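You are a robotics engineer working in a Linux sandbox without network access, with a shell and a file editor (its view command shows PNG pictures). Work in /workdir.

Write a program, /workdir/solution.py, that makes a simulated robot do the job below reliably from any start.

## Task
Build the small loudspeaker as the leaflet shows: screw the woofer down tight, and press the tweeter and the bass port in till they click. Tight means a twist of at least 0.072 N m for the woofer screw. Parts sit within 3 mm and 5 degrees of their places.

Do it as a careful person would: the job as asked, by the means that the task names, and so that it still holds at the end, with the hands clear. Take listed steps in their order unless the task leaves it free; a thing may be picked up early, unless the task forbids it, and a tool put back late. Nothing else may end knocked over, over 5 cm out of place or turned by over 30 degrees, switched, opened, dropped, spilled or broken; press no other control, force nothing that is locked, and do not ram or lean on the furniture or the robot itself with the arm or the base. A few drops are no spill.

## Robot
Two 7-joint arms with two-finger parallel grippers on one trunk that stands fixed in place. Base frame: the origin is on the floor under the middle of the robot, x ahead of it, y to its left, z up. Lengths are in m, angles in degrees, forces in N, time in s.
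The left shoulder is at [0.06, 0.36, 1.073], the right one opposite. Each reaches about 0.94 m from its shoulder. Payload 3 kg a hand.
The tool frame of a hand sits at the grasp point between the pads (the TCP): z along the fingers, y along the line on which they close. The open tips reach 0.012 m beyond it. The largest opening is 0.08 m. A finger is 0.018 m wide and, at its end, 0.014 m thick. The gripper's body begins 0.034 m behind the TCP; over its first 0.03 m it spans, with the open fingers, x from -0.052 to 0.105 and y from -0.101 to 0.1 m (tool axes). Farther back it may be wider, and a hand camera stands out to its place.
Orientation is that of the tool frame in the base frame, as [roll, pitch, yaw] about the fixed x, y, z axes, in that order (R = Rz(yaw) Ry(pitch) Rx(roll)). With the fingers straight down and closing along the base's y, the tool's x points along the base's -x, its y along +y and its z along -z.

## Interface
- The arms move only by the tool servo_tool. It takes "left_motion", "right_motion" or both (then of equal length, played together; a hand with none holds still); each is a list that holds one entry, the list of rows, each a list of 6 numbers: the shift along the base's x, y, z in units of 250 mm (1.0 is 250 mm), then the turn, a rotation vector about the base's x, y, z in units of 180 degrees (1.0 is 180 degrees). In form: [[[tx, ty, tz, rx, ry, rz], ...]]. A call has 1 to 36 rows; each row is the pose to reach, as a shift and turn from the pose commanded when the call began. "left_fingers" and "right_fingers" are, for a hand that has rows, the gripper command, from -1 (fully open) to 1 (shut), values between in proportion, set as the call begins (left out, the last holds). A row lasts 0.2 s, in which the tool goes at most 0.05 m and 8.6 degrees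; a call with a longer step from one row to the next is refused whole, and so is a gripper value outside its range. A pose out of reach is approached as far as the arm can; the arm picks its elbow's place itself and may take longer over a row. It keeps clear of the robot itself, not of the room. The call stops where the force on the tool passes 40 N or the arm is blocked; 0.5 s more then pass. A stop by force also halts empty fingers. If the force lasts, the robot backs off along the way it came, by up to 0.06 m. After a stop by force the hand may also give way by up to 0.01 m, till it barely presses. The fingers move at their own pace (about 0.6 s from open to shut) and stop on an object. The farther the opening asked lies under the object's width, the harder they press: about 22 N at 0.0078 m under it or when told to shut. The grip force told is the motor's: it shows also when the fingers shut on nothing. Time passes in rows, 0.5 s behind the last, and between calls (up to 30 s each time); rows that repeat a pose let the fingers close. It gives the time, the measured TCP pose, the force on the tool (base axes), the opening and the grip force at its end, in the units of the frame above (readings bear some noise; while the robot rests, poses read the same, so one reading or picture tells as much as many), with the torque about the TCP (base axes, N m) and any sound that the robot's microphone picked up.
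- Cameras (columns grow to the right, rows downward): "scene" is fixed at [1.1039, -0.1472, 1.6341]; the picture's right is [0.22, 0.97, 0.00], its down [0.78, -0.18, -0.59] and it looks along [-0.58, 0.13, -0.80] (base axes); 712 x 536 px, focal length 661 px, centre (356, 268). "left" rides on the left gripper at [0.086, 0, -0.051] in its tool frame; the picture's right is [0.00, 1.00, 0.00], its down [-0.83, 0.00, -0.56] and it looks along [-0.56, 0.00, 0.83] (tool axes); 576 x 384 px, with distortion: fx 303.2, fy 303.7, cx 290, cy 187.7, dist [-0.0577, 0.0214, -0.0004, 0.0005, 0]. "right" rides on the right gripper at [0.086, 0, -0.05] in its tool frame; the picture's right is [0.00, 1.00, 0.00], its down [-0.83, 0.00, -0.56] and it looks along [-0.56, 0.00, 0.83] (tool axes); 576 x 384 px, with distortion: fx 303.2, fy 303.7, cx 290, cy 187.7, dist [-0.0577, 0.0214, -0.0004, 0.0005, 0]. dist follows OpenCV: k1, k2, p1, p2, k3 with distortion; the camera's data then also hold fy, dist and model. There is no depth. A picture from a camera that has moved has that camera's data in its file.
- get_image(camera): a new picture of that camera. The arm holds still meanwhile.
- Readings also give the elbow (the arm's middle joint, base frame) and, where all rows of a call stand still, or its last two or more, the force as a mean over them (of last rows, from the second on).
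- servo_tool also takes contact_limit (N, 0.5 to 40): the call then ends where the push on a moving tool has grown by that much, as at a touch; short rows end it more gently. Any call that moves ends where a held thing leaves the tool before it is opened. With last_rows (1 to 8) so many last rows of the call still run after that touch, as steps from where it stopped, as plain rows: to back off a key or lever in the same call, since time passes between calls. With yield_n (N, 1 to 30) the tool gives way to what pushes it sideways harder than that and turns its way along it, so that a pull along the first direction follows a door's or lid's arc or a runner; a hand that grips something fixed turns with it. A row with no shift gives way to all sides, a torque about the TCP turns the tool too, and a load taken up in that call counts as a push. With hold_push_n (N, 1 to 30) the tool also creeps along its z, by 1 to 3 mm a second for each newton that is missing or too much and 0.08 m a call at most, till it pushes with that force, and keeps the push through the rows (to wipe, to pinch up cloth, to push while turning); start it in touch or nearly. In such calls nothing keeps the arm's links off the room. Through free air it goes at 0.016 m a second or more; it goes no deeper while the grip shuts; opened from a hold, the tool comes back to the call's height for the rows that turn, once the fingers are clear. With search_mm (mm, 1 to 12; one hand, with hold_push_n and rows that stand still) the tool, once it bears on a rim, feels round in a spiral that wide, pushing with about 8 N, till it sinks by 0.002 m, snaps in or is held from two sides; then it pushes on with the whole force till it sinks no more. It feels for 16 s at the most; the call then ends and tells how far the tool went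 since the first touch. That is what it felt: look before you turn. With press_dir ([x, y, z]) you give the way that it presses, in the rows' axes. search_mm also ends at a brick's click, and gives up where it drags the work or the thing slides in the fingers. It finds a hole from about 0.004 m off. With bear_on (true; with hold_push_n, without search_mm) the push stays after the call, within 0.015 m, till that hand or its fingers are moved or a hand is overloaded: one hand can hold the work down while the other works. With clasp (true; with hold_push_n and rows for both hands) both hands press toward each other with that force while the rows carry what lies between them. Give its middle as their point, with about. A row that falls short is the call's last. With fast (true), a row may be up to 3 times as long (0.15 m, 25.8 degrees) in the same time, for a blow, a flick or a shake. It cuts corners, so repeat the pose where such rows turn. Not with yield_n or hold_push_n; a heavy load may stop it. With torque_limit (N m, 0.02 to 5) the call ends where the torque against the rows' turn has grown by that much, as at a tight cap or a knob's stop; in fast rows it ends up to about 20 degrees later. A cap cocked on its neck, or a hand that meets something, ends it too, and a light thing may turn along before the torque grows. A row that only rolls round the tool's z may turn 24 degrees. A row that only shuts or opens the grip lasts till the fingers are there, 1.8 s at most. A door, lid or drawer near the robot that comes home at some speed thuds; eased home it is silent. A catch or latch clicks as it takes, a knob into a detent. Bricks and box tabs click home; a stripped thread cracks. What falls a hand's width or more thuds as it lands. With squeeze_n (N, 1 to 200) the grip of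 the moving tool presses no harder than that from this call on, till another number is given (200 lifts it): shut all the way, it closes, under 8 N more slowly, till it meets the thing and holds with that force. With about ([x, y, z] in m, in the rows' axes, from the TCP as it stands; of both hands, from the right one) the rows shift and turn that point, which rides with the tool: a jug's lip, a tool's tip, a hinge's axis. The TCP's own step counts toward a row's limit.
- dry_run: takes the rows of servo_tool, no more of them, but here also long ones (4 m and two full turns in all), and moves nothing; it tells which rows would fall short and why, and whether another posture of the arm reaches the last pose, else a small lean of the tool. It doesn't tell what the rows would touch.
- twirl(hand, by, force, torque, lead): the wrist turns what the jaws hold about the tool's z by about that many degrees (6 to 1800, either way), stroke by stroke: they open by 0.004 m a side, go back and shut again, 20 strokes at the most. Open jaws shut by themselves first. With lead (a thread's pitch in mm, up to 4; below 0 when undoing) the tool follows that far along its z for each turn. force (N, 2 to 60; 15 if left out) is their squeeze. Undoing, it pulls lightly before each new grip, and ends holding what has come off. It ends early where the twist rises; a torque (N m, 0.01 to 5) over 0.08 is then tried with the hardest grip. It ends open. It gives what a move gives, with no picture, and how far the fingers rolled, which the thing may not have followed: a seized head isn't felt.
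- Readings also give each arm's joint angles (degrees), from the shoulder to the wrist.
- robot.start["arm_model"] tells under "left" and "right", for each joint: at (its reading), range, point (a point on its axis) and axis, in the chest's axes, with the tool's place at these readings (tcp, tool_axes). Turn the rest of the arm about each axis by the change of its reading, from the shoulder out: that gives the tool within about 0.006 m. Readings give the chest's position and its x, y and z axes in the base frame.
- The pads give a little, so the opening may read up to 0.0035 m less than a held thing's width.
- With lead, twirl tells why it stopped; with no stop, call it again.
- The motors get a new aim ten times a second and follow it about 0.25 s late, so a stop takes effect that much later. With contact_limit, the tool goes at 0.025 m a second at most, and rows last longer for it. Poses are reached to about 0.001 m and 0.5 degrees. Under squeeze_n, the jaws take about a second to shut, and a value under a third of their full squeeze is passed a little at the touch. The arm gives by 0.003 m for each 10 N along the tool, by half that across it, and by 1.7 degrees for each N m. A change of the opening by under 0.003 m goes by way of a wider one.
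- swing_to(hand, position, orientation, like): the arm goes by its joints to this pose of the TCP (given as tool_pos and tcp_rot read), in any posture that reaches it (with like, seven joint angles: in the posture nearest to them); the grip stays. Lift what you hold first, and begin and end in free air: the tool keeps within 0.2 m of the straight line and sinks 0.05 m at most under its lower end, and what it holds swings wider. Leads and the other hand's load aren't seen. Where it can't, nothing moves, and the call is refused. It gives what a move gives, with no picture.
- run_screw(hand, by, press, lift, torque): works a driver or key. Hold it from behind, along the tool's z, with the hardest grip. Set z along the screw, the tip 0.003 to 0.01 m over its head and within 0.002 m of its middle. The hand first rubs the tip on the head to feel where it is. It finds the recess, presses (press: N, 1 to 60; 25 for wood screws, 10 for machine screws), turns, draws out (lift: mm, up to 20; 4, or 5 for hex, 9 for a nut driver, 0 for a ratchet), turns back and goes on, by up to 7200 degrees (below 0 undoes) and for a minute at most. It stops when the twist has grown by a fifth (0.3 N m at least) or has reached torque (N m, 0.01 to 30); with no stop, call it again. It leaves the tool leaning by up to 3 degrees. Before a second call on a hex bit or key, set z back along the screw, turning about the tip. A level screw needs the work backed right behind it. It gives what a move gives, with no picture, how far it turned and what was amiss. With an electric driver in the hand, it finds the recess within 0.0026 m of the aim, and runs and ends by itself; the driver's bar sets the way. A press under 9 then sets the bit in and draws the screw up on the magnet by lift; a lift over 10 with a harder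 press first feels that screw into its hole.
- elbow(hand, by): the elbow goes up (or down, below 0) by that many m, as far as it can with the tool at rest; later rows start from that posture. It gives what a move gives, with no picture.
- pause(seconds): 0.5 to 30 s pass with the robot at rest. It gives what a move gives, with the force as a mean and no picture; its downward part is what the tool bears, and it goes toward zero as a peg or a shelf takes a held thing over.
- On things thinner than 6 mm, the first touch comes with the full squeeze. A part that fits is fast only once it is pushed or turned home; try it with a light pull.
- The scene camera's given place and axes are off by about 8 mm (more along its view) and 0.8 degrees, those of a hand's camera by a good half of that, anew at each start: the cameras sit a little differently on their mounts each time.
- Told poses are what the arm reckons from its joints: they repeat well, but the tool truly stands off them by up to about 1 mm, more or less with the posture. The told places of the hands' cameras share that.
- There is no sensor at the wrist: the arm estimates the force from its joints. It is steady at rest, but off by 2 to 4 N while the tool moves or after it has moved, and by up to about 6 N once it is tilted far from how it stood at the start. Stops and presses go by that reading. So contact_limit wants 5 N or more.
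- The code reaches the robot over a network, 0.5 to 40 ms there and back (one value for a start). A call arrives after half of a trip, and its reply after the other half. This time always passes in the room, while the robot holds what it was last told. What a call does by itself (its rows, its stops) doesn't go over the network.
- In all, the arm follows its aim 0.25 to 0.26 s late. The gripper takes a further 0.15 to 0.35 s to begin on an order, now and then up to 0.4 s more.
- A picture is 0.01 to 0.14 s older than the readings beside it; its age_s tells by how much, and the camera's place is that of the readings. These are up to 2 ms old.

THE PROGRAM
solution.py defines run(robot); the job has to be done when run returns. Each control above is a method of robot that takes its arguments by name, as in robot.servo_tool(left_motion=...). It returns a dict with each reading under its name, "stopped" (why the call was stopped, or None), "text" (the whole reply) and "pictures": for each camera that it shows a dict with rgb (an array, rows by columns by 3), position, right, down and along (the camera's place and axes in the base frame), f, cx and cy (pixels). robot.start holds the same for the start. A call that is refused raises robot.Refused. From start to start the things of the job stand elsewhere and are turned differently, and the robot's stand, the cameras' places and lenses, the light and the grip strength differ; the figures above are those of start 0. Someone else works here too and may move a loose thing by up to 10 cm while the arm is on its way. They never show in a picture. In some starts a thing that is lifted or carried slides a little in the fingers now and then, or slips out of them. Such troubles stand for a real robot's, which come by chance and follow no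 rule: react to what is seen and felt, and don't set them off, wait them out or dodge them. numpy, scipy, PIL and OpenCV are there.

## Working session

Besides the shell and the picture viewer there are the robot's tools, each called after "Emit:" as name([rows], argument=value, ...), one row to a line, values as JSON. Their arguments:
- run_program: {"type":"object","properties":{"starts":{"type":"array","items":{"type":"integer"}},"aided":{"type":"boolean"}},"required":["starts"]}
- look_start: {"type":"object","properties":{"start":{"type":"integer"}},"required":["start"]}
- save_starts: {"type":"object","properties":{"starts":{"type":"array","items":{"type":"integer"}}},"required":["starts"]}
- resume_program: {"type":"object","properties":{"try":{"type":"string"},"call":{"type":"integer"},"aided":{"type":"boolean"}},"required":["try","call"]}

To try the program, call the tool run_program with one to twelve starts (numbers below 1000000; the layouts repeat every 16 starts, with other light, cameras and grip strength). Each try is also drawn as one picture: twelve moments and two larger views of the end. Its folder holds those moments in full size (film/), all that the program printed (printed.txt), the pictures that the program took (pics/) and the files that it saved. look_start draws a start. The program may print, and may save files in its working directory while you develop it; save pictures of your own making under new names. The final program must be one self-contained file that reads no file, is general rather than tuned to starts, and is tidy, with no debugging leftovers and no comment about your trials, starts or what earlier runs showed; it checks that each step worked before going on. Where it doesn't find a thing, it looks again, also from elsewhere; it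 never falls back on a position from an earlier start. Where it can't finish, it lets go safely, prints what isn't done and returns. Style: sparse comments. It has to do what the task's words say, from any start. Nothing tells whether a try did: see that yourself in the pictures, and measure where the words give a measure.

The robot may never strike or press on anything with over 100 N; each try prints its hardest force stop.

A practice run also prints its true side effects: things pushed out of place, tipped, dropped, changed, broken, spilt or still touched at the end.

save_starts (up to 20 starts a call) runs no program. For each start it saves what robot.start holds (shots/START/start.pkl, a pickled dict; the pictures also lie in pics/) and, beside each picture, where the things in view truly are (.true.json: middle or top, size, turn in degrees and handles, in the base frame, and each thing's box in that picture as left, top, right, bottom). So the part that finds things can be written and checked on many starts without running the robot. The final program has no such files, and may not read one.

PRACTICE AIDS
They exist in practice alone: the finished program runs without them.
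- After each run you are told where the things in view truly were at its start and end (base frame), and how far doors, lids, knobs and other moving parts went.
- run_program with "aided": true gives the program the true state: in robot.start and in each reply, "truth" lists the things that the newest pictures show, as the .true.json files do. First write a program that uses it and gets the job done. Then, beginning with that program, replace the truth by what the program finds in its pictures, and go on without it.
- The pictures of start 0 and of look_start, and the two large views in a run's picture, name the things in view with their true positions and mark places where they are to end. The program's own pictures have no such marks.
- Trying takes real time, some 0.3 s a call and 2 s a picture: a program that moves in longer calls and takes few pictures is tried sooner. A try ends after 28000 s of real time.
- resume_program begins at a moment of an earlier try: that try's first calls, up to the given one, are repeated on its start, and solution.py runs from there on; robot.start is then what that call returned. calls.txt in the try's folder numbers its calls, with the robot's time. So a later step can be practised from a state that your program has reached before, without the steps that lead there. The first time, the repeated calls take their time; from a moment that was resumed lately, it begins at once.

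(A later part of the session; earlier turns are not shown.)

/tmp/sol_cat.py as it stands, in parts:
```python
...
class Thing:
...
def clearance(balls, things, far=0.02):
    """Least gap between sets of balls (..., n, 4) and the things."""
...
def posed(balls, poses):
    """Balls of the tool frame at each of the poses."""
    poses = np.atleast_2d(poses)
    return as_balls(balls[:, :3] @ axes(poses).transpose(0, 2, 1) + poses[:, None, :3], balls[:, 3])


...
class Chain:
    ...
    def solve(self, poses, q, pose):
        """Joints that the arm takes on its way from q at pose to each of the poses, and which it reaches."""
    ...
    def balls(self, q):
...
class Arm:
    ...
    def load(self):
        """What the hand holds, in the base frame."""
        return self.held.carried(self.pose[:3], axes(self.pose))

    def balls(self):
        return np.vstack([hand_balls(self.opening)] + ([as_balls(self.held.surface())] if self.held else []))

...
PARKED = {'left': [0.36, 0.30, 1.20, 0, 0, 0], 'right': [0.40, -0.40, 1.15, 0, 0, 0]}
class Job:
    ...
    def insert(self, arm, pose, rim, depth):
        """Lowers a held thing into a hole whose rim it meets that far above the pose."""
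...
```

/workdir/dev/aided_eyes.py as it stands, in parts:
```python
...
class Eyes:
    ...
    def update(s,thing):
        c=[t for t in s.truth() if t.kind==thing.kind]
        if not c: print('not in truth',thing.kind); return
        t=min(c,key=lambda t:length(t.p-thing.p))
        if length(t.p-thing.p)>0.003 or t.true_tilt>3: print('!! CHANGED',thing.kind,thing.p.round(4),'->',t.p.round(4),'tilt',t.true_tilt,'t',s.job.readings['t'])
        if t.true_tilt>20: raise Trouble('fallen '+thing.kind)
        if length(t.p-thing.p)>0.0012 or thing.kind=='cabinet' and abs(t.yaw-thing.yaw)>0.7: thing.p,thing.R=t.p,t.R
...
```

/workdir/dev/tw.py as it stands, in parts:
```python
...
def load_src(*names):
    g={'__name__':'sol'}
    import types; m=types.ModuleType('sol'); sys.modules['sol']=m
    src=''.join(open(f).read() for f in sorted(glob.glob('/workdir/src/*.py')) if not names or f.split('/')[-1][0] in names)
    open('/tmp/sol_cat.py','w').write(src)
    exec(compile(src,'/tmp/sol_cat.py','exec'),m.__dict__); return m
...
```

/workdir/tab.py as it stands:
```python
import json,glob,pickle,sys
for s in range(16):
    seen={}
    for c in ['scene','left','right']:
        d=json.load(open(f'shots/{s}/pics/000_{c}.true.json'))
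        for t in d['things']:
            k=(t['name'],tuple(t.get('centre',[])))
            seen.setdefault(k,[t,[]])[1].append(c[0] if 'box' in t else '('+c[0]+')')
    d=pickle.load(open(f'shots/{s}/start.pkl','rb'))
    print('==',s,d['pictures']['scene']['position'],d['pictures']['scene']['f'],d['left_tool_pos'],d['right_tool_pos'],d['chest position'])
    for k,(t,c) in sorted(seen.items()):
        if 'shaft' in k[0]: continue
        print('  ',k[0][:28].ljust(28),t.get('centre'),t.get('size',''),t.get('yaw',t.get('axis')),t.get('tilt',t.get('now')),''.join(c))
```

```bash
cd /workdir && cat src/e_job.py dev/aided_eyes.py dev/harness.py dev/fake.py dev/tw.py
```

```text
# ---------------------------------------------------------------- the job

SCREW_HOLES = grid((-31, 31), (-31, 31)) * MM
SEATS = {'woofer': (0, 0, 66), 'tweeter': (0, 67.5, 87), 'port': (0, -67.5, 40)}
FLANGE = 0.103
PARKED = {'left': [0.36, 0.30, 1.20, 0, 0, 0], 'right': [0.40, -0.40, 1.15, 0, 0, 0]}


class Job:
    def __init__(self, robot):
        self.robot = robot
        self.readings = dict(robot.start)
        self.arms = self.right, self.left = [Arm(robot, side, self.readings) for side in ('right', 'left')]
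        self.things = []
        self.filled = set()
        self.tight = set()
        self.fitted = set()
        self.displaced = {}

    def one(self, kind):
        found = [thing for thing in self.things if thing.kind == kind]
        if not found:
            raise Trouble('the %s is not in sight' % kind)
        return found[0]

    def riders(self):
        """The parts that sit in the cabinet."""
        cabinet = self.one('cabinet')
        seats = [(kind, np.array(SEATS[kind]) * MM) for kind in self.fitted]
        seats += [('screw', np.r_[SCREW_HOLES[i], FLANGE - (0.016 if i in self.tight else 0.011)]) for i in self.filled]
        return [Thing(kind, cabinet.world(seat), cabinet.R) for kind, seat in seats]

    def obstacles(self, *without):
        things = [thing for thing in self.things if thing not in without and thing.kind != 'table']
        return things + (self.riders() if self.one('cabinet') not in without else [])

    def travel(self, arm, goal, opening=None):
        for other in self.arms:
            if other is not arm:
                self.park(other)
        self.go(arm, goal, opening)

    def go(self, arm, goal, opening=None):
        balls = arm.balls() if opening is None else np.vstack([arm.balls(), hand_balls(opening)])
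        corners = route(arm, arm.unwound(goal), balls, self.obstacles() + [self.one('table')])
        arm.move(corners[0], step=0.02)
        arm.move(*corners[1:], step=0.025 if arm.held else 0.04, opening=opening)

    def park(self, arm):
        if length(arm.pose[:3] - PARKED[arm.side][:3]) > 0.02:
            self.go(arm, np.array(PARKED[arm.side], float))

    # -------------------------------------------------------- looking round

    def overview(self):
        for arm in self.arms:
            arm.move(np.r_[arm.pose[:2], max(arm.pose[2], 1.08), arm.pose[3:]])
        self.left.move(np.array(PARKED['left'], float))
        self.right.move(viewing([0.46, -0.02, 1.22], 0, 20))
        self.eyes.find_cabinet(self.right)

    def survey(self):
        for arm in self.arms:
            middle = self.one('cabinet').p * [1, 1, 0]
            for x, y, yaw, pitch in ((-0.14, 0.11, 15, 15), (0.02, 0.17, 90, 20), (0.14, 0.13, 150, 35),
                                     (0.20, 0.02, 180, 42)):
                eye = middle + [x, y * arm.sign, 1.14]
                arm.move(viewing(eye, -arm.sign * yaw, pitch))
                self.eyes.add_view(arm)
            if arm is self.right:
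                arm.move(np.array(PARKED['right'], float))
        self.eyes.map_things()

    def calibrate(self):
        top = self.one('cabinet').world([0, 0, 0.1])
        for arm in self.arms[::-1]:
            for yaw, pitch in ((170, 25), (90, -5), (0, 25), (-40, 0)):
                turns = grid(range(-30, 31, 10), range(-10, 11, 5))
                poses = np.array([viewing_point(top, 0.17, -arm.sign * yaw + a, pitch + b) for a, b in turns])
                for _, pose in choose([arm], poses, length(turns / 20), arm.balls() + [0, 0, 0, 0.012],
                                      self.obstacles(), self.one('table')):
                    self.travel(arm, pose)
                    self.eyes.add_view(arm)
        self.eyes.calibrate()

    # -------------------------------------------------------- handling

    def ways_to_take(self, thing, without=(), count=1):
        grip = GRIPS[thing.kind]
        return choose(self.arms, *grasps(thing), hand_balls(grip.opening * MM), self.obstacles(thing, *without),
                      self.one('table'), thing.world(np.array(grip.point) * MM), count)

    def take(self, thing):
        grip = GRIPS[thing.kind]
        for _ in range(4):
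            ways = self.ways_to_take(thing)
            if not ways:
                raise Trouble('no way to take the %s' % thing.kind)
            arm, pose = ways[0]
            self.travel(arm, shifted(pose, HOVER), grip.opening * MM)
            before = replace(thing)
            self.eyes.locate(arm, thing)
            point = np.array(grip.point) * MM
            shift = thing.world(point) - before.world(point)
            if length(shift) < 4 * MM:
                break
        else:
            raise Trouble('the %s is not where it was seen' % thing.kind)
        pose = shifted(pose, shift)
        if not (arm.feel(shifted(pose, UP * 4 * MM), 4 * MM, 9) and arm.feel(pose, 2 * MM, 9)):
            raise Trouble('something is in the way at the %s' % thing.kind)
        arm.fingers(0)
        if not -4.5 * MM < arm.opening - grip.width * MM < 2 * MM:
            arm.fingers(grip.opening * MM)
            raise Trouble('the fingers missed the %s' % thing.kind)
        arm.held = thing.within(arm.pose[:3], axes(arm.pose))
        arm.held.p[1] -= arm.held.world(point)[1]
        if thing.kind != 'cabinet':
            self.things.remove(thing)
        return arm

    def release(self, arm):
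        thing, arm.held = arm.load, None
        arm.fingers(min(0.08, arm.opening + 0.011))
        arm.rise(0.03, 0.01)
        return thing

    def way_to_place(self, arm, spot, yaws, lifts=(0,)):
        """The best pose to let go in, and how far above the spot the thing then is."""
        balls = hand_balls(min(0.08, arm.opening + 0.011))
        for lift in lifts:
            poses = placings(arm.held, arm.pose, spot + UP * lift, yaws)
            ways = choose([arm], poses, np.zeros(len(poses)), balls - [0, 0, 0, 2.5 * MM], self.obstacles(),
                          replace(self.one('table'), p=self.one('table').p - UP * 2.5 * MM))
            if ways:
                return placings(arm.held, ways[0][1], spot, [arm.held.carried(np.zeros(3), axes(ways[0][1])).yaw])[0], lift
        raise Trouble('no way to place the %s' % arm.held.kind)

    def aim(self, arm, spot, yaw, hover):
        """Looks at the held thing and its place from close by; gives the pose that stands it there."""
        for _ in range(3):
            self.eyes.locate_held(arm)
            pose = arm.unwound(placings(arm.held, arm.pose, spot(), [yaw()])[0])
            if length(pose[:2] - arm.pose[:2]) < 3 * MM and abs(pose[2] + hover - arm.pose[2]) < 6 * MM:
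                return pose
            self.go(arm, shifted(pose, UP * hover))
        raise Trouble('could not line up the %s' % arm.held.kind)

    def insert(self, arm, pose, rim, depth):
        """Lowers a held thing into a hole whose rim it meets that far above the pose."""
        R = turn(pose[3])
        for x, y in ((0, 0), (1.3, 0), (-1.3, 0), (0, 1.3), (0, -1.3), (2.6, 0), (-2.6, 0), (1.5, 1.5), (-1.5, -1.5),
                     (1.5, -1.5), (-1.5, 1.5)):
            aside = shifted(pose, R @ [x * MM, y * MM, 0])
            arm.move(shifted(aside, UP * (rim + 5 * MM)), step=5 * MM)
            arm.move(shifted(aside, UP * (rim + 2 * MM)), step=2 * MM)
            if arm.feel(shifted(aside, UP * (rim - min(depth, 6 * MM)))):
                arm.feel(shifted(aside, UP * (rim - depth)), 3 * MM)
                return
        raise Trouble('the %s did not go in' % arm.held.kind)

    def fit(self, kind):
        arm = self.take(self.one(kind))
        cabinet = self.one('cabinet')
        seat = np.array(SEATS[kind]) * MM
        rim = 0.1 - seat[2]
        steps = range(0, 360, 90 if kind == 'woofer' else 15)
        pose, lift = self.way_to_place(arm, cabinet.world(seat), np.add(steps, cabinet.yaw), np.arange(0, 0.02, 2 * MM))
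        offset = arm.held.carried(pose[:3], axes(pose)).yaw - cabinet.yaw
        self.travel(arm, shifted(pose, UP * (rim + 0.015)))
        pose = self.aim(arm, lambda: cabinet.world(seat), lambda: cabinet.yaw + offset, rim + 0.015)
        self.insert(arm, pose, rim, rim - lift + (MM if lift == 0 else 0))
        self.release(arm)
        self.fitted.add(kind)
        return arm

    def press_home(self, arm, kind):
        cabinet = self.one('cabinet')
        top = cabinet.world(np.array(SEATS[kind]) * MM + UP * SOLIDS[kind][-1].surface()[:, 2].max())
        pose = np.r_[top + UP * 0.012, arm.unwound([0, 0, 0, cabinet.yaw - 90 * arm.sign, 0, 0])[3:]]
        self.travel(arm, shifted(pose, UP * 0.02), 0.022)
        self.eyes.locate(arm, cabinet)
        arm.feel(shifted(pose, UP * 5 * MM), 3 * MM)
        heard = False
        for _ in range(12):
            reply = arm.servo(np.linspace(arm.pose, shifted(arm.pose, -UP * 1.5 * MM), 4)[1:])
            heard = 'snap' in reply['text']
            if heard or reply['stopped'] or arm.read('wrist_force')[2] > 28:
                break
        arm.rise(0.03)
        if not heard:
            raise Trouble('the %s did not click' % kind)

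    def set_screw(self, screw):
        arm = self.take(screw)
        cabinet = self.one('cabinet')
        hole = min(set(range(4)) - self.filled, key=lambda i: length(cabinet.world([*SCREW_HOLES[i], 0]) - screw.p))
        seat = np.r_[SCREW_HOLES[hole], FLANGE - 0.011]
        pose, lift = self.way_to_place(arm, cabinet.world(seat), range(0, 360, 8), np.arange(2, 7) * MM)
        yaw = arm.held.carried(pose[:3], axes(pose)).yaw
        self.travel(arm, shifted(pose, UP * 0.024))
        pose = self.aim(arm, lambda: cabinet.world(seat), lambda: yaw, 0.024)
        self.insert(arm, pose, 0.011, 0.011 - lift)
        self.release(arm)
        self.eyes.screw_height(arm, hole)
        self.filled.add(hole)

    def make_room(self, target):
        """Moves the one neighbour that keeps the hand from a thing."""
        for mover in [thing for kind in ('cabinet', 'port', 'tweeter', 'block') for thing in self.things
                      if thing.kind == kind and thing is not target]:
            ways = self.ways_to_take(target, [mover], 60)
            if not ways:
                continue
            hand = hand_balls(GRIPS[target.kind].opening * MM)
            balls = np.array([posed(hand, pose)[0] for _, pose in ways])
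            others = self.obstacles(mover)
            dragged = mover.kind == 'cabinet'
            reach = range(-60, 61, 10) if dragged else range(-150, 151, 15)
            moves = grid(reach, reach, (0, -12, 12) if dragged else (0,))
            floor = cv2.convexHull(np.float32([t.p[:2] for t in self.things if t.kind not in ('table', 'wall')]))
            for x, y, angle in moves[np.argsort(length(moves * [1, 1, 2]), kind='stable')]:
                goal = Thing(mover.kind, mover.p + [x * MM, y * MM, 0], turn(angle) @ mover.R)
                if not dragged and cv2.pointPolygonTest(floor, tuple(goal.p[:2]), False) < 0:
                    continue
                if clearance(balls, [goal]).max() < 0.012:
                    continue
                shares = np.linspace(0.15, 1, 6) if dragged else [1.0]
                steps = [Thing(mover.kind, mover.p + share * (goal.p - mover.p), turn(share * angle) @ mover.R)
                         for share in shares]
                gaps = clearance(as_balls(np.array([step.surface() for step in steps])), others)
                if gaps.min() > 8 * MM and (dragged or self.ways_to_take(goal, [mover])) and self.ways_to_take(mover):
                    print('moving', mover.kind, x, y, angle)
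                    self.displaced[mover.kind] = self.displaced.get(mover.kind, 0) + goal.p - mover.p
                    return self.shift(mover, goal)
        raise Trouble('no room to take the %s' % target.kind)

    def shift(self, thing, goal):
        arm = self.take(thing)
        pose = arm.unwound(placings(arm.held, arm.pose, goal.p, [goal.yaw])[0])
        if thing.kind == 'cabinet':
            arm.move(pose, step=4 * MM)
            thing.p, thing.R = goal.p, goal.R
            arm.held = None
            arm.fingers(GRIPS['cabinet'].opening * MM)
            arm.rise(0.04, 0.01)
        else:
            self.travel(arm, shifted(pose, UP * 0.015))
            arm.feel(pose, 2 * MM)
            thing = self.release(arm)
            self.things.append(thing)
        self.eyes.locate(arm, thing)

    def set_screws(self):
        while len(self.filled) < 4:
            screws = [thing for thing in self.things if thing.kind == 'screw']
            if not screws:
                raise Trouble('a screw is not in sight')
            free = [(effort(ways[0][1][None])[0], i) for i, ways in enumerate(map(self.ways_to_take, screws)) if ways]
            if free:
                self.set_screw(screws[min(free)[1]])
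            else:
                for screw in screws:
                    try:
                        self.make_room(screw)
                        break
                    except Trouble:
                        if screw is screws[-1]:
                            raise

    def drive(self, arm, hole):
        cabinet = self.one('cabinet')
        recess = np.r_[SCREW_HOLES[hole], FLANGE + 0.009]
        pose, _ = self.way_to_place(arm, cabinet.world(recess), range(0, 360, 15))
        yaw = arm.held.carried(pose[:3], axes(pose)).yaw
        self.travel(arm, shifted(pose, UP * 0.014))
        pose = self.aim(arm, lambda: cabinet.world(recess), lambda: yaw, 0.014)
        arm.move(shifted(pose, UP * 3 * MM), step=3 * MM)
        arm.feel(shifted(pose, -UP * 6 * MM), limit=6)
        start = arm.pose
        track = []
        for count in range(24):
            reply = arm.servo([arm.pose] * 2, hold_push_n=12)
            track.append(arm.pose[2])
            print('   ', count, np.round((pose[2] - arm.pose[2]) * 1000, 1), np.round(arm.pose[3:] - start[3:], 1), arm.read('wrist_force'), arm.read('ft_torque')[2], self.eyes.screw_yaw(hole))
            if reply['stopped'] or len(track) > 3 and track[-3] - track[-1] < 0.3 * MM:
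                break
        arm.rise(0.02)
        self.tight.add(hole)

    def drive_screws(self):
        driver = self.one('driver')
        home = driver.within(self.one('stand').p, self.one('stand').R)
        arm = self.take(driver)
        arm.rise(0.08)
        for hole in (0, 3, 1, 2):
            self.drive(arm, hole)
        stand = self.one('stand')
        pose, _ = self.way_to_place(arm, stand.world(home.p), [stand.yaw + home.yaw])
        self.travel(arm, shifted(pose, UP * 0.08))
        pose = self.aim(arm, lambda: stand.world(home.p), lambda: stand.yaw + home.yaw, 0.08)
        self.insert(arm, pose, 0.064, 0.064)
        self.things.append(self.release(arm))

    def build(self):
        self.overview()
        self.survey()
        self.calibrate()
        self.fit('woofer')
        self.set_screws()
        self.drive_screws()
        for kind in ('tweeter', 'port'):
            self.press_home(self.fit(kind), kind)
        for arm in self.arms:
            self.park(arm)


def run(robot):
    Job(robot).build()


KIND={'loudspeaker cabinet':'cabinet','woofer':'woofer','tweeter':'tweeter','bass port':'port','woofer screw':'screw','yellow screwdriver block':'stand','woofer screw block':'block','cross screwdriver':'hand driver','loudspeaker leaflet':'leaflet','electric cross screwdriver':'driver','valve rack':'rack'}
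MID={'cabinet':.05,'woofer':.023,'tweeter':.0125,'port':.0325,'screw':.01,'stand':.035,'block':.012,'hand driver':.015,'leaflet':.133,'driver':.153,'rack':.013}
class Eyes:
    def __init__(s,job): s.job=job; s.seen=[]
    def truth(s):
        out=[]
        for t in s.job.readings['truth']:
            k=KIND.get(t['name'])
            if not k: continue
            p=np.array(t['centre'])-UP*MID[k]; R=turn(t['yaw'])
            if abs(p[2]-.73)<.0011: p[2]=.73
            if k=='driver':
                sh=[x for x in s.job.readings['truth'] if x['name'].endswith('shaft')]
                if sh: p=np.array(sh[0]['pivot'])
            if k=='hand driver': p=p-R[:,0]*0.048
            if k=='leaflet':
                out.append(Thing('wall',np.r_[p[0],max(p[1]+0.15,0.51),p[2]])); p=p-R[:,1]*0.0965; R=R@turn(0,0,60)
            th=Thing(k,p,R); th.true_tilt=t.get('tilt',0); out.append(th)
        return out
    def add_view(s,arm):
        arm.picture()
        for t in s.truth():
            if not any(o.kind==t.kind and length(o.p-t.p)<0.01 for o in s.seen): s.seen.append(t)
    def find_cabinet(s,arm):
        s.add_view(arm); s.job.things=[t for t in s.seen if t.kind=='cabinet']
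    def map_things(s): s.job.things=s.seen+[Thing('table',np.array([1.025,0,.73]))]; print([t.kind for t in s.seen])
    def calibrate(s): pass
    def update(s,thing):
        c=[t for t in s.truth() if t.kind==thing.kind]
        if not c: print('not in truth',thing.kind); return
        t=min(c,key=lambda t:length(t.p-thing.p))
        if length(t.p-thing.p)>0.003 or t.true_tilt>3: print('!! CHANGED',thing.kind,thing.p.round(4),'->',t.p.round(4),'tilt',t.true_tilt,'t',s.job.readings['t'])
        if t.true_tilt>20: raise Trouble('fallen '+thing.kind)
        if length(t.p-thing.p)>0.0012 or thing.kind=='cabinet' and abs(t.yaw-thing.yaw)>0.7: thing.p,thing.R=t.p,t.R
    def locate(s,arm,thing):
        arm.picture(); s.update(thing)
        for o in s.job.things:
            if o is not thing and o.kind not in ('screw','table','wall') and any(t.kind==o.kind for t in s.truth()): s.update(o)
    def locate_held(s,arm):
        s.locate(arm,s.job.one('cabinet')); t=arm.load; R=t.R; s.update(t); t.R=R if t.kind!='woofer' else t.R
        arm.held=t.within(arm.pose[:3],axes(arm.pose))
    def screw_near(s,hole):
        P=s.job.one('cabinet').world([*SCREW_HOLES[hole],.1])
        return [t for t in s.job.readings['truth'] if t['name']=='woofer screw' and length(t['centre']-P)<0.015]
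    def screw_height(s,arm,hole):
        arm.picture(); print('screw in hole',hole,[(t['centre'],t['tilt']) for t in s.screw_near(hole)])
    def screw_yaw(s,hole): return [(t['centre'][2],t['yaw']) for t in s.screw_near(hole)]


import pickle, sys, traceback
class Recorder:
    def __init__(s,robot): s._r=robot; s.start=robot.start; s.Refused=robot.Refused; s.n=0; s.k=0; s.job=None
    def __getattr__(s,name):
        f=getattr(s._r,name)
        def call(**kw):
            o=f(**kw); s.k+=1
            fr=sys._getframe(1); names=[]
            while fr and fr.f_code.co_name!='run': names.append(fr.f_code.co_name); fr=fr.f_back
            tag='<'.join(n for n in names if n not in('servo','picture','build'))
            extra=[x[:110] for x in o['text'].split('\n') if x.startswith(('heard','stopped','row','left hand','right hand')) or 'short' in x]
            side='left' if 'left_motion' in kw else 'right'
            if name=='get_image':
                s.n+=1; j=s.job
                pickle.dump({'pic':o['pictures'][kw['camera']],'side':kw['camera'],'tag':tag,'call':s.k,'last':{k:v for k,v in o.items() if k!='pictures'},
                    'things':[(t.kind,t.p,t.R) for t in j.things],'held':[(a.held.kind,a.held.p,a.held.R) if a.held else None for a in j.arms],'state':(set(j.filled),set(j.tight),set(j.fitted))},open('p%03d.pkl'%s.n,'wb'))
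                LOG.write('%d pic %d %s %s\n'%(s.k,s.n,kw['camera'],tag))
            else: LOG.write('%d t%s %s %s %s %s w%s F%s q%s %s\n'%(s.k,o['t'],side[0],tag,o[side+'_tool_pos'],o[side+'_tcp_rot'],o[side+'_grip_width'],o[side+'_wrist_force'],[round(x) for x in o[side+'_joint angles']],extra or ''))
            if extra and 'as much as was asked' not in ' '.join(extra) or any('heard' in x for x in extra): print('  call',s.k,tag,extra)
            LOG.flush()
            return o
        return call
def run(robot):
    global LOG
    LOG=open('log.txt','w'); rec=Recorder(robot); job=rec.job=Job(rec)
    try: job.build()
    except Trouble as e:
        print('TROUBLE',e,'call',rec.k); print(''.join(traceback.format_tb(e.__traceback__)[-4:])[-500:])
        rec.get_image(camera='scene')
# kinematic stand-in for the robot: checks planning only
import sys,traceback; sys.path.insert(0,'/workdir/dev')
from tw import *
S=load_src('a','b','c','e'); Rot=S.Rotation
class Eyes:
    def __init__(s,job): s.job=job
    def find_cabinet(s,arm): s.job.things=[t for t in W if t.kind=='cabinet']
    def map_things(s): s.job.things=list(W)
    def __getattr__(s,n): return lambda *a,**k: None
S.Eyes=Eyes
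class Fake:
    def __init__(s,n):
        s.start=pickle.load(open(f'/workdir/shots/{n}/start.pkl','rb')); s.n=0; s.worst={}
    def servo_tool(s,**kw):
        s.n+=1; side='left' if 'left_motion' in kw else 'right'; arm=getattr(s.job,side)
        p0=arm.pose; q=arm.joints; last=p0; out={'stopped':None,'text':'snap'}
        for row in np.array(kw[side+'_motion'][0]):
            R=Rot.from_rotvec(row[3:]*np.pi).as_matrix()@S.axes(p0); pose=arm.unwound(np.r_[p0[:3]+row[:3]*.25,Rot.from_matrix(R@S.DOWN).as_euler('ZYX',degrees=True)])
            assert np.linalg.norm(pose[:3]-last[:3])<=0.05 and np.degrees(Rot.from_matrix(R@S.axes(last).T).magnitude())<=8.6
            if np.abs(pose-last).max()>1e-6:
                qq,ok=arm.chain.solve(pose[None],q,last); q=qq[0]
                if not ok[0]: s.worst[sys._getframe(3).f_code.co_name]=(side,pose.round(2).tolist())
            last=pose
        out[side+'_tool_pos']=last[:3]; out[side+'_tcp_rot']=Rot.from_matrix(S.axes(last)).as_euler('xyz',degrees=True); out[side+'_joint angles']=np.degrees(q)
        if side+'_fingers' in kw:
            w=(1-kw[side+'_fingers'])*0.04
            if w==0:
                f=sys._getframe(3); w=S.GRIPS[f.f_locals['thing'].kind].width/1000; print(side[0]+':'+f.f_locals['thing'].kind,last[3:].round().astype(int).tolist(),end=' ')
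            out[side+'_grip_width']=w; out[side+'_grasp_force']=20
        return out
for n in map(int,sys.argv[1:]) if len(sys.argv)>1 else range(16):
    W=world(S,n)
    for t in W:
        if t.kind=='wall': t.p[1]=max(t.p[1],0.51)
    r=Fake(n); r.job=S.Job(r); t0=time.time(); r.job.drive=lambda arm,hole,j=r.job: j.travel(arm,S.shifted(j.way_to_place(arm,j.one('cabinet').world([*S.SCREW_HOLES[hole],.112]),range(0,360,15))[0],S.UP*0.014))
    print('\n==',n,end=' ')
    try: r.job.build()
    except S.Trouble as e: print('TROUBLE',e,[f.name for f in traceback.extract_tb(e.__traceback__)][2:])
    print('calls',r.n,'time',round(time.time()-t0),r.worst,flush=True)
import sys,json,pickle,time,glob
import numpy as np
def load_src(*names):
    g={'__name__':'sol'}
    import types; m=types.ModuleType('sol'); sys.modules['sol']=m
    src=''.join(open(f).read() for f in sorted(glob.glob('/workdir/src/*.py')) if not names or f.split('/')[-1][0] in names)
    open('/tmp/sol_cat.py','w').write(src)
    exec(compile(src,'/tmp/sol_cat.py','exec'),m.__dict__); return m
def truth(s):
    seen={}
    for c in ['scene','left','right']:
        for t in json.load(open(f'/workdir/shots/{s}/pics/000_{c}.true.json'))['things']:
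            seen[(t['name'],tuple(t['centre']))]=t
    return list(seen.values())
SH={5:.1,6:.1,7:.05,10:.1,13:.1}
KIND={'loudspeaker cabinet':'cabinet','woofer':'woofer','tweeter':'tweeter','bass port':'port','woofer screw':'screw','yellow screwdriver block':'stand','woofer screw block':'block','cross screwdriver':'hand driver','loudspeaker leaflet':'leaflet','electric cross screwdriver':'driver'}
def world(S,s):
    sh=SH.get(s%16,0); W=[]
    for t in truth(s%16):
        k=KIND.get(t['name'])
        if not k: continue
        p=np.array([*t['centre'][:2],0.73]); R=S.turn(t['yaw'])
        if k=='driver': p[2]=0.736
        if k=='hand driver': p=p-R[:,0]*0.048
        if k=='leaflet':
            W.append(S.Thing('wall',p+[0,0.15,0])); p=p-R[:,1]*0.0965; R=R@S.turn(0,0,60)
        W.append(S.Thing(k,p,R))
    have={t.kind for t in W}
    if 'block' not in have: W.append(S.Thing('block',np.array([.715,-.027+sh,.73])))
    if 'hand driver' not in have: W.append(S.Thing('hand driver',np.array([.692,-.1+sh,.73])))
    W+=[S.Thing('rack',np.array([.933,-.012+sh,.73])),S.Thing('table',np.array([1.025,0,.73]))]
    return W
```

View /workdir/start0/pics/000_scene.png

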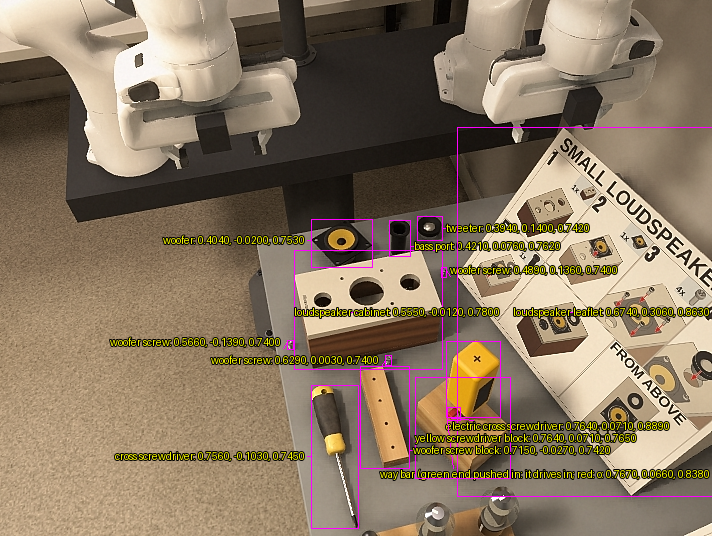

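```bash
cd /workdir && ls runs/027_start0 runs/027_start0/* | head -60; cat runs/027_start0/log.txt | cut -c1-220; cat dev/view.py dev/cam.py; python tab.py | head -60
```

```text
runs/027_start0/calls.txt
runs/027_start0/film.png
runs/027_start0/log.txt
runs/027_start0/p001.pkl
runs/027_start0/p002.pkl
runs/027_start0/p003.pkl
runs/027_start0/p004.pkl
runs/027_start0/p005.pkl
runs/027_start0/p006.pkl
runs/027_start0/p007.pkl
runs/027_start0/p008.pkl
runs/027_start0/p009.pkl
runs/027_start0/p010.pkl
runs/027_start0/p011.pkl
runs/027_start0/p012.pkl
runs/027_start0/p013.pkl
runs/027_start0/p014.pkl
runs/027_start0/printed.txt
runs/027_start0/solution.py

runs/027_start0:
calls.txt
film
film.png
log.txt
p001.pkl
p002.pkl
p003.pkl
p004.pkl
p005.pkl
p006.pkl
p007.pkl
p008.pkl
p009.pkl
p010.pkl
p011.pkl
p012.pkl
p013.pkl
p014.pkl
pics
printed.txt
solution.py

runs/027_start0/film:
00_0s.png
01_5s.png
02_5s.png
03_12s.png
04_19s.png
05_27s.png
06_27s.png
07_34s.png
08_42s.png
09_46s.png
10_46s.png
11_46s.png

runs/027_start0/pics:
000_left.json
000_left.png
1 t1.2 r move<overview [0.484, -0.1764, 1.0852] [180.0, 0.0, 180.0] w0.08 F[-0.1, 0.8, 0.2] q[15, -16, 8, 133, 2, 62, 22] 
2 t1.9 l move<overview [0.5216, 0.2469, 1.0802] [180.0, 0.1, -180.0] w0.08 F[0.2, -1.1, 0.3] q[8, -13, 6, 132, 2, 61, 13] 
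3 t3.6 l move<overview [0.3598, 0.3, 1.1995] [-179.9, 0.2, 179.9] w0.08 F[0.1, -1.2, 0.0] q[8, -46, 3, 140, 2, 86, 9] 
4 t5.2 r move<overview [0.5228, -0.0198, 1.1442] [-179.8, -19.7, -179.9] w0.08 F[3.1, -0.2, 0.6] q[20, 14, 14, 88, 8, 95, 34] 
5 pic 1 right add_view<find_cabinet<overview
6 t6.3 r move<survey [0.4835, -0.1037, 1.0691] [179.6, -15.5, -165.0] w0.08 F[1.3, 0.6, 1.1] q[17, 0, 12, 117, 4, 78, 13] 
7 pic 2 right add_view<survey
8 t9.3 r move<survey [0.5752, -0.1184, 1.0631] [-179.9, -19.8, -90.0] w0.08 F[2.0, -0.3, -0.2] q[17, 10, 15, 106, -20, 76, -51] 
9 pic 3 right add_view<survey
10 t11.9 r move<survey [0.6582, -0.1204, 1.0499] [-179.8, -34.9, -30.2] w0.08 F[1.3, 0.7, 1.6] q[13, 11, 14, 114, -47, 45, -92] 
11 pic 4 right add_view<survey
12 t13.4 r move<survey [0.7243, -0.0324, 1.0458] [179.8, -42.0, 0.2] w0.08 F[1.5, 1.8, 0.6] q[13, 24, 16, 102, -58, 27, -109] 
13 pic 5 right add_view<survey
14 t19.1 r move<survey [0.4435, -0.3513, 1.1355] [179.8, -5.5, -156.1] w0.08 F[1.6, 1.4, -1.3] q[0, -28, 2, 136, -1, 77, -22] 
15 t20.4 r move<survey [0.4001, -0.3998, 1.1495] [-179.9, -0.2, 179.9] w0.08 F[1.4, -0.3, 0.4] q[-7, -40, 0, 144, 0, 76, -7] 
16 t23.4 l move<survey [0.4821, 0.0793, 1.0691] [-180.0, -15.2, 165.3] w0.08 F[0.5, -0.3, 0.5] q[16, 2, 16, 114, 4, 78, 16] 
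17 pic 6 left add_view<survey
18 t27.0 l move<survey [0.5756, 0.0949, 1.064] [-180.0, -20.1, 89.7] w0.08 F[-0.5, -1.0, 1.4] q[15, 13, 19, 103, -21, 78, -49] 
19 pic 7 left add_view<survey
20 t29.5 l move<survey [0.6585, 0.0975, 1.0492] [180.0, -34.6, 29.9] w0.08 F[-1.0, -2.9, 1.6] q[11, 13, 19, 111, -48, 48, -90] 
21 pic 8 left add_view<survey
22 t31.2 l move<survey [0.7242, 0.0077, 1.0456] [-180.0, -42.0, 0.0] w0.08 F[0.8, -3.5, 1.1] q[12, 26, 19, 99, -60, 30, -107] 
23 pic 9 left add_view<survey
24 t31.9 l move<go<travel<calibrate [0.7242, 0.0075, 1.046] [179.9, -42.1, 0.2] w0.08 F[0.6, -3.1, 0.7] q[12, 26, 19, 99, -60, 30, -107] 
25 t33.8 l move<go<travel<calibrate [0.525, -0.0173, 0.9161] [-179.8, -25.2, 10.1] w0.08 F[0.5, -2.6, 2.0] q[18, 18, 24, 124, -53, 34, -87] 
26 pic 10 left add_view<calibrate
27 t34.5 l move<go<travel<calibrate [0.5253, -0.0172, 0.9161] [-179.7, -25.1, 10.0] w0.08 F[0.1, -2.5, 1.7] q[18, 18, 24, 124, -53, 34, -87] 
28 t37.8 l move<go<travel<calibrate [0.5555, 0.0052, 0.9197] [179.6, 4.9, 90.2] w0.08 F[-0.3, -0.8, 0.7] q[11, 22, 25, 116, -8, 41, -50] 
29 pic 11 left add_view<calibrate
30 t38.5 l move<go<travel<calibrate [0.5554, 0.0051, 0.9197] [179.6, 4.8, 90.0] w0.08 F[0.2, -1.3, 0.6] q[11, 22, 25, 116, -8, 41, -50] 
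31 t42.2 l move<go<travel<calibrate [0.5852, -0.0121, 0.9164] [-179.7, -24.8, -180.0] w0.08 F[1.0, -0.5, 1.3] q[23, 39, 11, 83, 7, 79, 31] 
32 pic 12 left add_view<calibrate
33 t43.0 l move<go<travel<calibrate [0.5852, -0.012, 0.9168] [-179.7, -24.7, 179.8] w0.08 F[1.1, -0.5, 1.2] q[23, 39, 11, 83, 7, 79, 30] 
34 t45.2 l move<go<travel<calibrate [0.5472, -0.0181, 0.9219] [-179.8, 0.0, -139.8] w0.08 F[0.6, -1.2, 1.1] q[36, 22, 1, 112, -1, 46, 78] 
35 pic 13 left add_view<calibrate
36 pic 14 scene 
import sys,cv2,numpy as np
# view.py out cols spec... ; spec = file[:x0,y0,x1,y1[:scale]] (coordinates of the raw picture; hand pictures are shown turned upright)
out,cols=sys.argv[1],int(sys.argv[2]); ims=[]
for s in sys.argv[3:]:
    a=s.split(':'); im=cv2.imread(a[0]); hand=im.shape[1]==576
    if len(a)>1 and a[1]:
        x0,y0,x1,y1=map(int,a[1].split(',')); im=im[y0:y1,x0:x1]
    if hand: im=im[::-1,::-1]
    k=float(a[2]) if len(a)>2 else 1
    ims.append(cv2.resize(im,None,fx=k,fy=k,interpolation=cv2.INTER_CUBIC))
H=max(i.shape[0] for i in ims); W=max(i.shape[1] for i in ims)
M=np.zeros((H*((len(ims)+cols-1)//cols),W*cols,3),np.uint8)
for k,i in enumerate(ims): M[k//cols*H:k//cols*H+i.shape[0],k%cols*W:k%cols*W+i.shape[1]]=i
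cv2.imwrite(out,M)
import numpy as np, cv2, pickle
class Cam:
    def __init__(s,p):
        s.rgb=p['rgb']; s.c=np.array(p['position'],float)
        A=np.array([p['right'],p['down'],p['along']],float); u,_,vt=np.linalg.svd(A); s.A=u@vt
        s.K=np.array([[p['f'],0,p['cx']],[0,p.get('fy',p['f']),p['cy']],[0,0,1.]])
        s.d=np.array(p.get('dist',np.zeros(5)),float)
    def px(s,P):
        P=np.asarray(P,float); q=(P-s.c)@s.A.T
        x=q[...,0]/q[...,2]; y=q[...,1]/q[...,2]; r=x*x+y*y; k1,k2,p1,p2,k3=s.d
        g=1+r*(k1+r*(k2+r*k3))
        xd=x*g+2*p1*x*y+p2*(r+2*x*x); yd=y*g+p1*(r+2*y*y)+2*p2*x*y
        return np.stack([xd*s.K[0,0]+s.K[0,2],yd*s.K[1,1]+s.K[1,2]],-1)
    def ray(s,uv):
        uv=np.asarray(uv,float); n=cv2.undistortPoints(uv.reshape(-1,1,2),s.K,s.d).reshape(-1,2)
        return (np.c_[n,np.ones(len(n))]@s.A).reshape(uv.shape[:-1]+(3,))
    def at(s,uv,z):
        r=s.ray(uv); return s.c+r*((z-s.c[2])/r[...,2])[...,None]
def load(n): return Cam(pickle.load(open(n,'rb'))['pic'])
== 0 [ 1.1039 -0.1472  1.6341] 660.8 [0.5213, 0.2466, 1.0661] [0.4839, -0.1765, 1.0852] [-0.0001, 0.0001, 1.0731]
   bass port                    [0.421, 0.076, 0.762] [0.036, 0.036, 0.065] 168.0 0 slr
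   cross screwdriver            [0.756, -0.103, 0.745] [0.204, 0.034, 0.031] 2.0 0 slr
   electric cross screwdriver   [0.764, 0.071, 0.889] [0.042, 0.042, 0.134] 26.0 0 slr
   loudspeaker cabinet          [0.555, -0.012, 0.78] [0.11, 0.2, 0.1] 0.0 0 slr
   loudspeaker leaflet          [0.674, 0.306, 0.863] [0.42, 0.193, 0.265] 15.0 0 slr
   tweeter                      [0.394, 0.14, 0.742] [0.042, 0.042, 0.025] 108.0 0 s(l)r
   way bar (green end pushed in [0.767, 0.066, 0.838]  [0.44, -0.9, -0.01] 0.005 slr
   woofer                       [0.404, -0.02, 0.753] [0.074, 0.074, 0.046] 114.0 0 slr
   woofer screw                 [0.482, -0.067, 0.74] [0.009, 0.009, 0.02] -170.0 0 (s)lr
   woofer screw                 [0.489, 0.136, 0.74] [0.009, 0.009, 0.02] -74.0 0 slr
   woofer screw                 [0.566, -0.139, 0.74] [0.009, 0.009, 0.02] 154.0 0 s(l)r
   woofer screw                 [0.629, 0.003, 0.74] [0.009, 0.009, 0.02] 1.0 0 s(l)(r)
   woofer screw block           [0.715, -0.027, 0.742] [0.144, 0.036, 0.024] 0.0 0 slr
   yellow screwdriver block     [0.764, 0.071, 0.765] [0.105, 0.07, 0.07] 26.0 0 slr
== 1 [ 1.2134 -0.3406  1.3932] 686.5 [0.5396, 0.2541, 1.0438] [0.638, -0.2787, 1.1022] [-0.0001, 0.0002, 1.0731]
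   bass port                    [0.384, -0.053, 0.762] [0.036, 0.036, 0.065] -177.0 0 s(l)(r)
   cross screwdriver            [0.74, -0.1, 0.745] [0.204, 0.034, 0.031] 0.0 0 slr
   driver valve                 [0.899, -0.092, 0.786] [0.03, 0.03, 0.09] -115.0 0 slr
   electric cross screwdriver   [0.722, 0.127, 0.889] [0.042, 0.042, 0.134] -9.0 0 sl(r)
   loudspeaker cabinet          [0.555, -0.012, 0.78] [0.11, 0.2, 0.1] 0.0 0 slr
   loudspeaker leaflet          [0.633, 0.342, 0.863] [0.42, 0.193, 0.265] 4.0 0 sl(r)
   tweeter                      [0.52, 0.165, 0.742] [0.042, 0.042, 0.025] -166.0 0 sl(r)
   way bar (green end pushed in [0.721, 0.123, 0.838]  [-0.16, -0.99, -0.01] 0.005 sl(r)
   woofer                       [0.42, 0.03, 0.753] [0.074, 0.074, 0.046] -175.0 0 sl(r)
   woofer screw                 [0.341, -0.01, 0.74] [0.009, 0.009, 0.02] -177.0 0 s(l)(r)
   woofer screw                 [0.631, 0.127, 0.74] [0.009, 0.009, 0.02] -6.0 0 sl(r)
   woofer screw                 [0.719, -0.137, 0.74] [0.009, 0.009, 0.02] -67.0 0 slr
   woofer screw                 [0.843, -0.062, 0.74] [0.009, 0.009, 0.02] 62.0 0 slr
   woofer screw block           [0.715, -0.027, 0.742] [0.144, 0.036, 0.024] 0.0 0 slr
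   yellow screwdriver block     [0.722, 0.128, 0.765] [0.105, 0.07, 0.07] -9.0 0 slr
== 2 [ 1.1301 -0.2385  1.5314] 659.9 [0.521, 0.2577, 1.0587] [0.5384, -0.1952, 1.0231] [-0.0001, -0.0, 1.0728]
   bass port                    [0.458, -0.108, 0.762] [0.036, 0.036, 0.065] -94.0 0 s(l)r
   cross screwdriver            [0.733, -0.095, 0.745] [0.204, 0.034, 0.031] -6.0 0 slr
   driver valve                 [0.899, -0.092, 0.786] [0.03, 0.03, 0.09] -115.0 0 slr
   electric cross screwdriver   [0.659, 0.146, 0.889] [0.042, 0.042, 0.134] -7.0 0 sl(r)
   loudspeaker cabinet          [0.555, -0.012, 0.78] [0.11, 0.2, 0.1] 0.0 0 slr
   loudspeaker leaflet          [0.567, 0.363, 0.863] [0.42, 0.193, 0.265] 4.0 0 sl(r)
   tweeter                      [0.415, 0.197, 0.742] [0.042, 0.042, 0.025] -67.0 0 s(l)(r)
   way bar (green end pushed in [0.658, 0.141, 0.838]  [-0.12, -0.99, -0.01] 0.005 sl(r)
   woofer                       [0.407, 0.024, 0.753] [0.074, 0.074, 0.046] -15.0 0 sl(r)
   woofer screw                 [0.513, 0.121, 0.74] [0.009, 0.009, 0.02] -165.0 0 (s)l(r)
   woofer screw                 [0.602, -0.134, 0.74] [0.009, 0.009, 0.02] -101.0 0 s(l)r
   woofer screw                 [0.64, 0.066, 0.74] [0.009, 0.009, 0.02] 26.0 0 sl(r)
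   woofer screw                 [0.809, -0.039, 0.74] [0.009, 0.009, 0.02] 111.0 0 slr
   woofer screw block           [0.715, -0.027, 0.742] [0.144, 0.036, 0.024] 0.0 0 slr
   yellow screwdriver block     [0.659, 0.147, 0.765] [0.105, 0.07, 0.07] -7.0 0 slr
== 3 [ 1.0268 -0.2543  1.5802] 671.3 [0.501, 0.2502, 1.0822] [0.588, -0.3047, 1.0841] [0.0002, 0.0, 1.0731]
   bass port                    [0.389, -0.006, 0.762] [0.036, 0.036, 0.065] 173.0 0 s(l)(r)
   cross screwdriver            [0.74, -0.1, 0.745] [0.204, 0.034, 0.031] -11.0 0 slr
   electric cross screwdriver   [0.717, 0.112, 0.889] [0.042, 0.042, 0.134] -17.0 0 sl(r)
   loudspeaker cabinet          [0.527, -0.002, 0.78] [0.11, 0.2, 0.1] 3.0 0 slr
   loudspeaker leaflet          [0.576, 0.328, 0.863] [0.42, 0.193, 0.265] 2.0 0 sl(r)
   tweeter                      [0.411, 0.141, 0.742] [0.042, 0.042, 0.025] 161.0 0 sl(r)
   way bar (green end pushed in [0.715, 0.108, 0.838]  [-0.29, -0.96, -0.01] 0.005 sl(r)
   woofer                       [0.538, 0.168, 0.753] [0.074, 0.074, 0.046] -91.0 0 sl(r)
   woofer screw                 [0.365, -0.05, 0.74] [0.009, 0.009, 0.02] 75.0 0 s(l)(r)
   woofer screw                 [0.607, -0.142, 0.74] [0.009, 0.009, 0.02] 38.0 0 s(l)r
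   woofer screw                 [0.61, 0.133, 0.74] [0.009, 0.009, 0.02] -167.0 0 sl(r)
   woofer screw                 [0.628, 0.029, 0.74] [0.009, 0.009, 0.02] 100.0 0 slrTraceback (most recent call last):
  File "/workdir/tab.py", line 10, in <module>
    print('==',s,d['pictures']['scene']['position'],d['pictures']['scene']['f'],d['left_tool_pos'],d['right_tool_pos'],d['chest position'])
    ~~~~~^^^^^^^^^^^^^^^^^^^^^^^^^^^^^^^^^^^^^^^^^^^^^^^^^^^^^^^^^^^^^^^^^^^^^^^^^^^^^^^^^^^^^^^^^^^^^^^^^^^^^^^^^^^^^^^^^^^^^^^^^^^^^^^^^^
BrokenPipeError: [Errno 32] Broken pipe
```

```bash
cd /workdir && cat > /tmp/r1.py <<'E'
import sys; sys.path.insert(0,'/workdir/dev')
from tw import *
S=load_src('a','b','c','e')
d=pickle.load(open('runs/027_start0/p013.pkl','rb'))
class R: start=pickle.load(open('shots/0/start.pkl','rb'))
rd=dict(R.start); rd.update(d['last']); arm=S.Arm(R,'left',rd)
W=[S.Thing(*t) for t in d['things']]
goal=np.array(S.PARKED['left'],float)
print(arm.pose, np.degrees(arm.joints))
q,ok=arm.chain.solve(goal[None],arm.joints,arm.pose); print(np.degrees(q),ok)
b=arm.chain.balls(q); print(b.round(3))
for t in W: print(t.kind,t.p.round(3),S.clearance(b,[t],0.1), S.clearance(S.posed(arm.balls(),goal),[t],0.1))
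E
python /tmp/r1.py
```

```text
[ 5.2130000e-01  2.4660000e-01  1.0661000e+00  0.0000000e+00
 -1.0000000e-01  7.0167093e-15] [  7.6 -12.1   5.9 132.9   1.5  59.1  12.6]
[[  7.6189671  -46.2049       2.53273604 140.14506075   1.82919207
   86.04186392   9.24796077]] [ True]
[[[ 0.273  0.314  1.407  0.055]
  [ 0.281  0.363  1.407  0.055]
  [ 0.287  0.398  1.407  0.05 ]
  [ 0.219  0.414  1.412  0.045]
  [ 0.147  0.406  1.417  0.045]
  [ 0.07   0.368  1.422  0.065]
  [-0.002  0.359  1.426  0.065]
  [-0.11   0.379  1.351  0.085]
  [-0.166  0.39   1.292  0.085]]]
cabinet [ 0.555 -0.012  0.73 ] [0.1] [0.1]
woofer [ 0.404 -0.02   0.73 ] [0.1] [0.1]
screw [ 0.566 -0.139  0.73 ] [0.1] [0.1]
screw [0.489 0.136 0.73 ] [0.1] [0.1]
screw [0.629 0.003 0.73 ] [0.1] [0.1]
screw [ 0.482 -0.067  0.73 ] [0.1] [0.1]
tweeter [0.394 0.14  0.73 ] [0.1] [0.1]
port [0.421 0.076 0.73 ] [0.1] [0.1]
driver [0.764 0.072 0.736] [0.1] [0.1]
block [ 0.715 -0.027  0.73 ] [0.1] [0.1]
hand driver [ 0.708 -0.105  0.73 ] [0.1] [0.1]
stand [0.764 0.071 0.73 ] [0.1] [0.1]
wall [0.674 0.456 0.73 ] [-0.01929045] [0.052]
leaflet [0.699 0.213 0.73 ] [0.1] [0.1]
table [1.025 0.    0.73 ] [0.1] [0.1]
```

```bash
cd /workdir && python -c "
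import pickle
d=pickle.load(open('runs/027_start0/p013.pkl','rb')); print(d['last'].keys(), d['pic'].keys()); print(d['last']['text'][:1500])"; timeout 500 python dev/fake.py 2>&1 | cut -c1-600
```

```text
dict_keys(['stopped', 'text', 'taken', 'truth']) dict_keys(['position', 'right', 'down', 'along', 'f', 'cx', 'cy', 'fy', 'dist', 'model', 'age_s', 'rgb'])
taken

== 0 TROUBLE no free way for the left arm ['calibrate', 'travel', 'park', 'go', 'route']
calls 22 time 2 {}

== 1 TROUBLE no free way for the left arm ['calibrate', 'travel', 'park', 'go', 'route']
calls 22 time 2 {}

== 2 TROUBLE no free way for the left arm ['calibrate', 'travel', 'park', 'go', 'route']
calls 22 time 2 {}

== 3 TROUBLE no free way for the left arm ['calibrate', 'travel', 'park', 'go', 'route']
calls 22 time 2 {}

== 4 TROUBLE no free way for the left arm ['calibrate', 'travel', 'park', 'go', 'route']
calls 22 time 2 {}

== 5 r:woofer [-44, 0, 0] r:woofer [-44, 0, 0] l:screw [88, 25, -8] l:screw [88, 25, -8] l:screw [-163, -15, 16] l:screw [-163, -15, 16] moving port 45.0 60.0 0.0
r:port [-5, 0, 0] r:port [-5, 0, 0] l:screw [-158, 45, 0] l:screw [-158, 45, 0] TROUBLE no room to take the screw ['set_screws', 'make_room']
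calls 108 time 11 {}

== 6 r:woofer [-28, 0, 0] r:woofer [-28, 0, 0] r:screw [-67, 0, 0] r:screw [-67, 0, 0] l:screw [-61, 5, 0] l:screw [-61, 5, 0] l:screw [-144, 35, 0] l:screw [-144, 35, 0] TROUBLE no free way for the left arm ['set_screws', 'set_screw', 'take', 'travel', 'park', 'go', 'route']
calls 92 time 7 {}

== 7 r:woofer [-19, 0, 0] r:woofer [-19, 0, 0] r:screw [-71, 25, 0] r:screw [-71, 25, 0] r:screw [-87, 40, 0] r:screw [-87, 40, 0] l:screw [33, 25, -16] l:screw [33, 25, -16] l:screw [-11, -25, 24] l:screw [-11, -25, 24] l:driver [-84, 0, 0] l:driver [-84, 0, 0] TROUBLE no free way for the left arm ['fit', 'take', 'travel', 'go', 'route']
calls 131 time 9 {}

== 8 TROUBLE no free way for the left arm ['calibrate', 'travel', 'park', 'go', 'route']
calls 22 time 2 {}

== 9 TROUBLE no free way for the left arm ['calibrate', 'travel', 'park', 'go', 'route']
calls 22 time 2 {}

== 10 r:woofer [-45, 0, 0] r:woofer [-45, 0, 0] r:screw [13, -10, -8] r:screw [13, -10, -8] moving port 45.0 60.0 0.0
r:port [230, 0, 0] r:port [230, 0, 0] r:screw [30, -25, 0] r:screw [30, -25, 0] moving cabinet -30.0 -60.0 -12.0
l:cabinet [4, 0, 0] l:cabinet [4, 0, 0] r:screw [204, -15, 0] r:screw [204, -15, 0] TROUBLE no room to take the screw ['set_screws', 'make_room']
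calls 116 time 12 {}

== 11 TROUBLE no free way for the left arm ['calibrate', 'travel', 'park', 'go', 'route']
calls 22 time 2 {}

== 12 TROUBLE no free way for the left arm ['calibrate', 'travel', 'park', 'go', 'route']
calls 22 time 2 {}

== 13 TROUBLE no free way for the left arm ['fit', 'take', 'travel', 'go', 'route']
calls 35 time 3 {}

== 14 TROUBLE no free way for the left arm ['calibrate', 'travel', 'park', 'go', 'route']
calls 22 time 2 {}

== 15 TROUBLE no free way for the left arm ['calibrate', 'travel', 'park', 'go', 'route']
calls 22 time 2 {}
```

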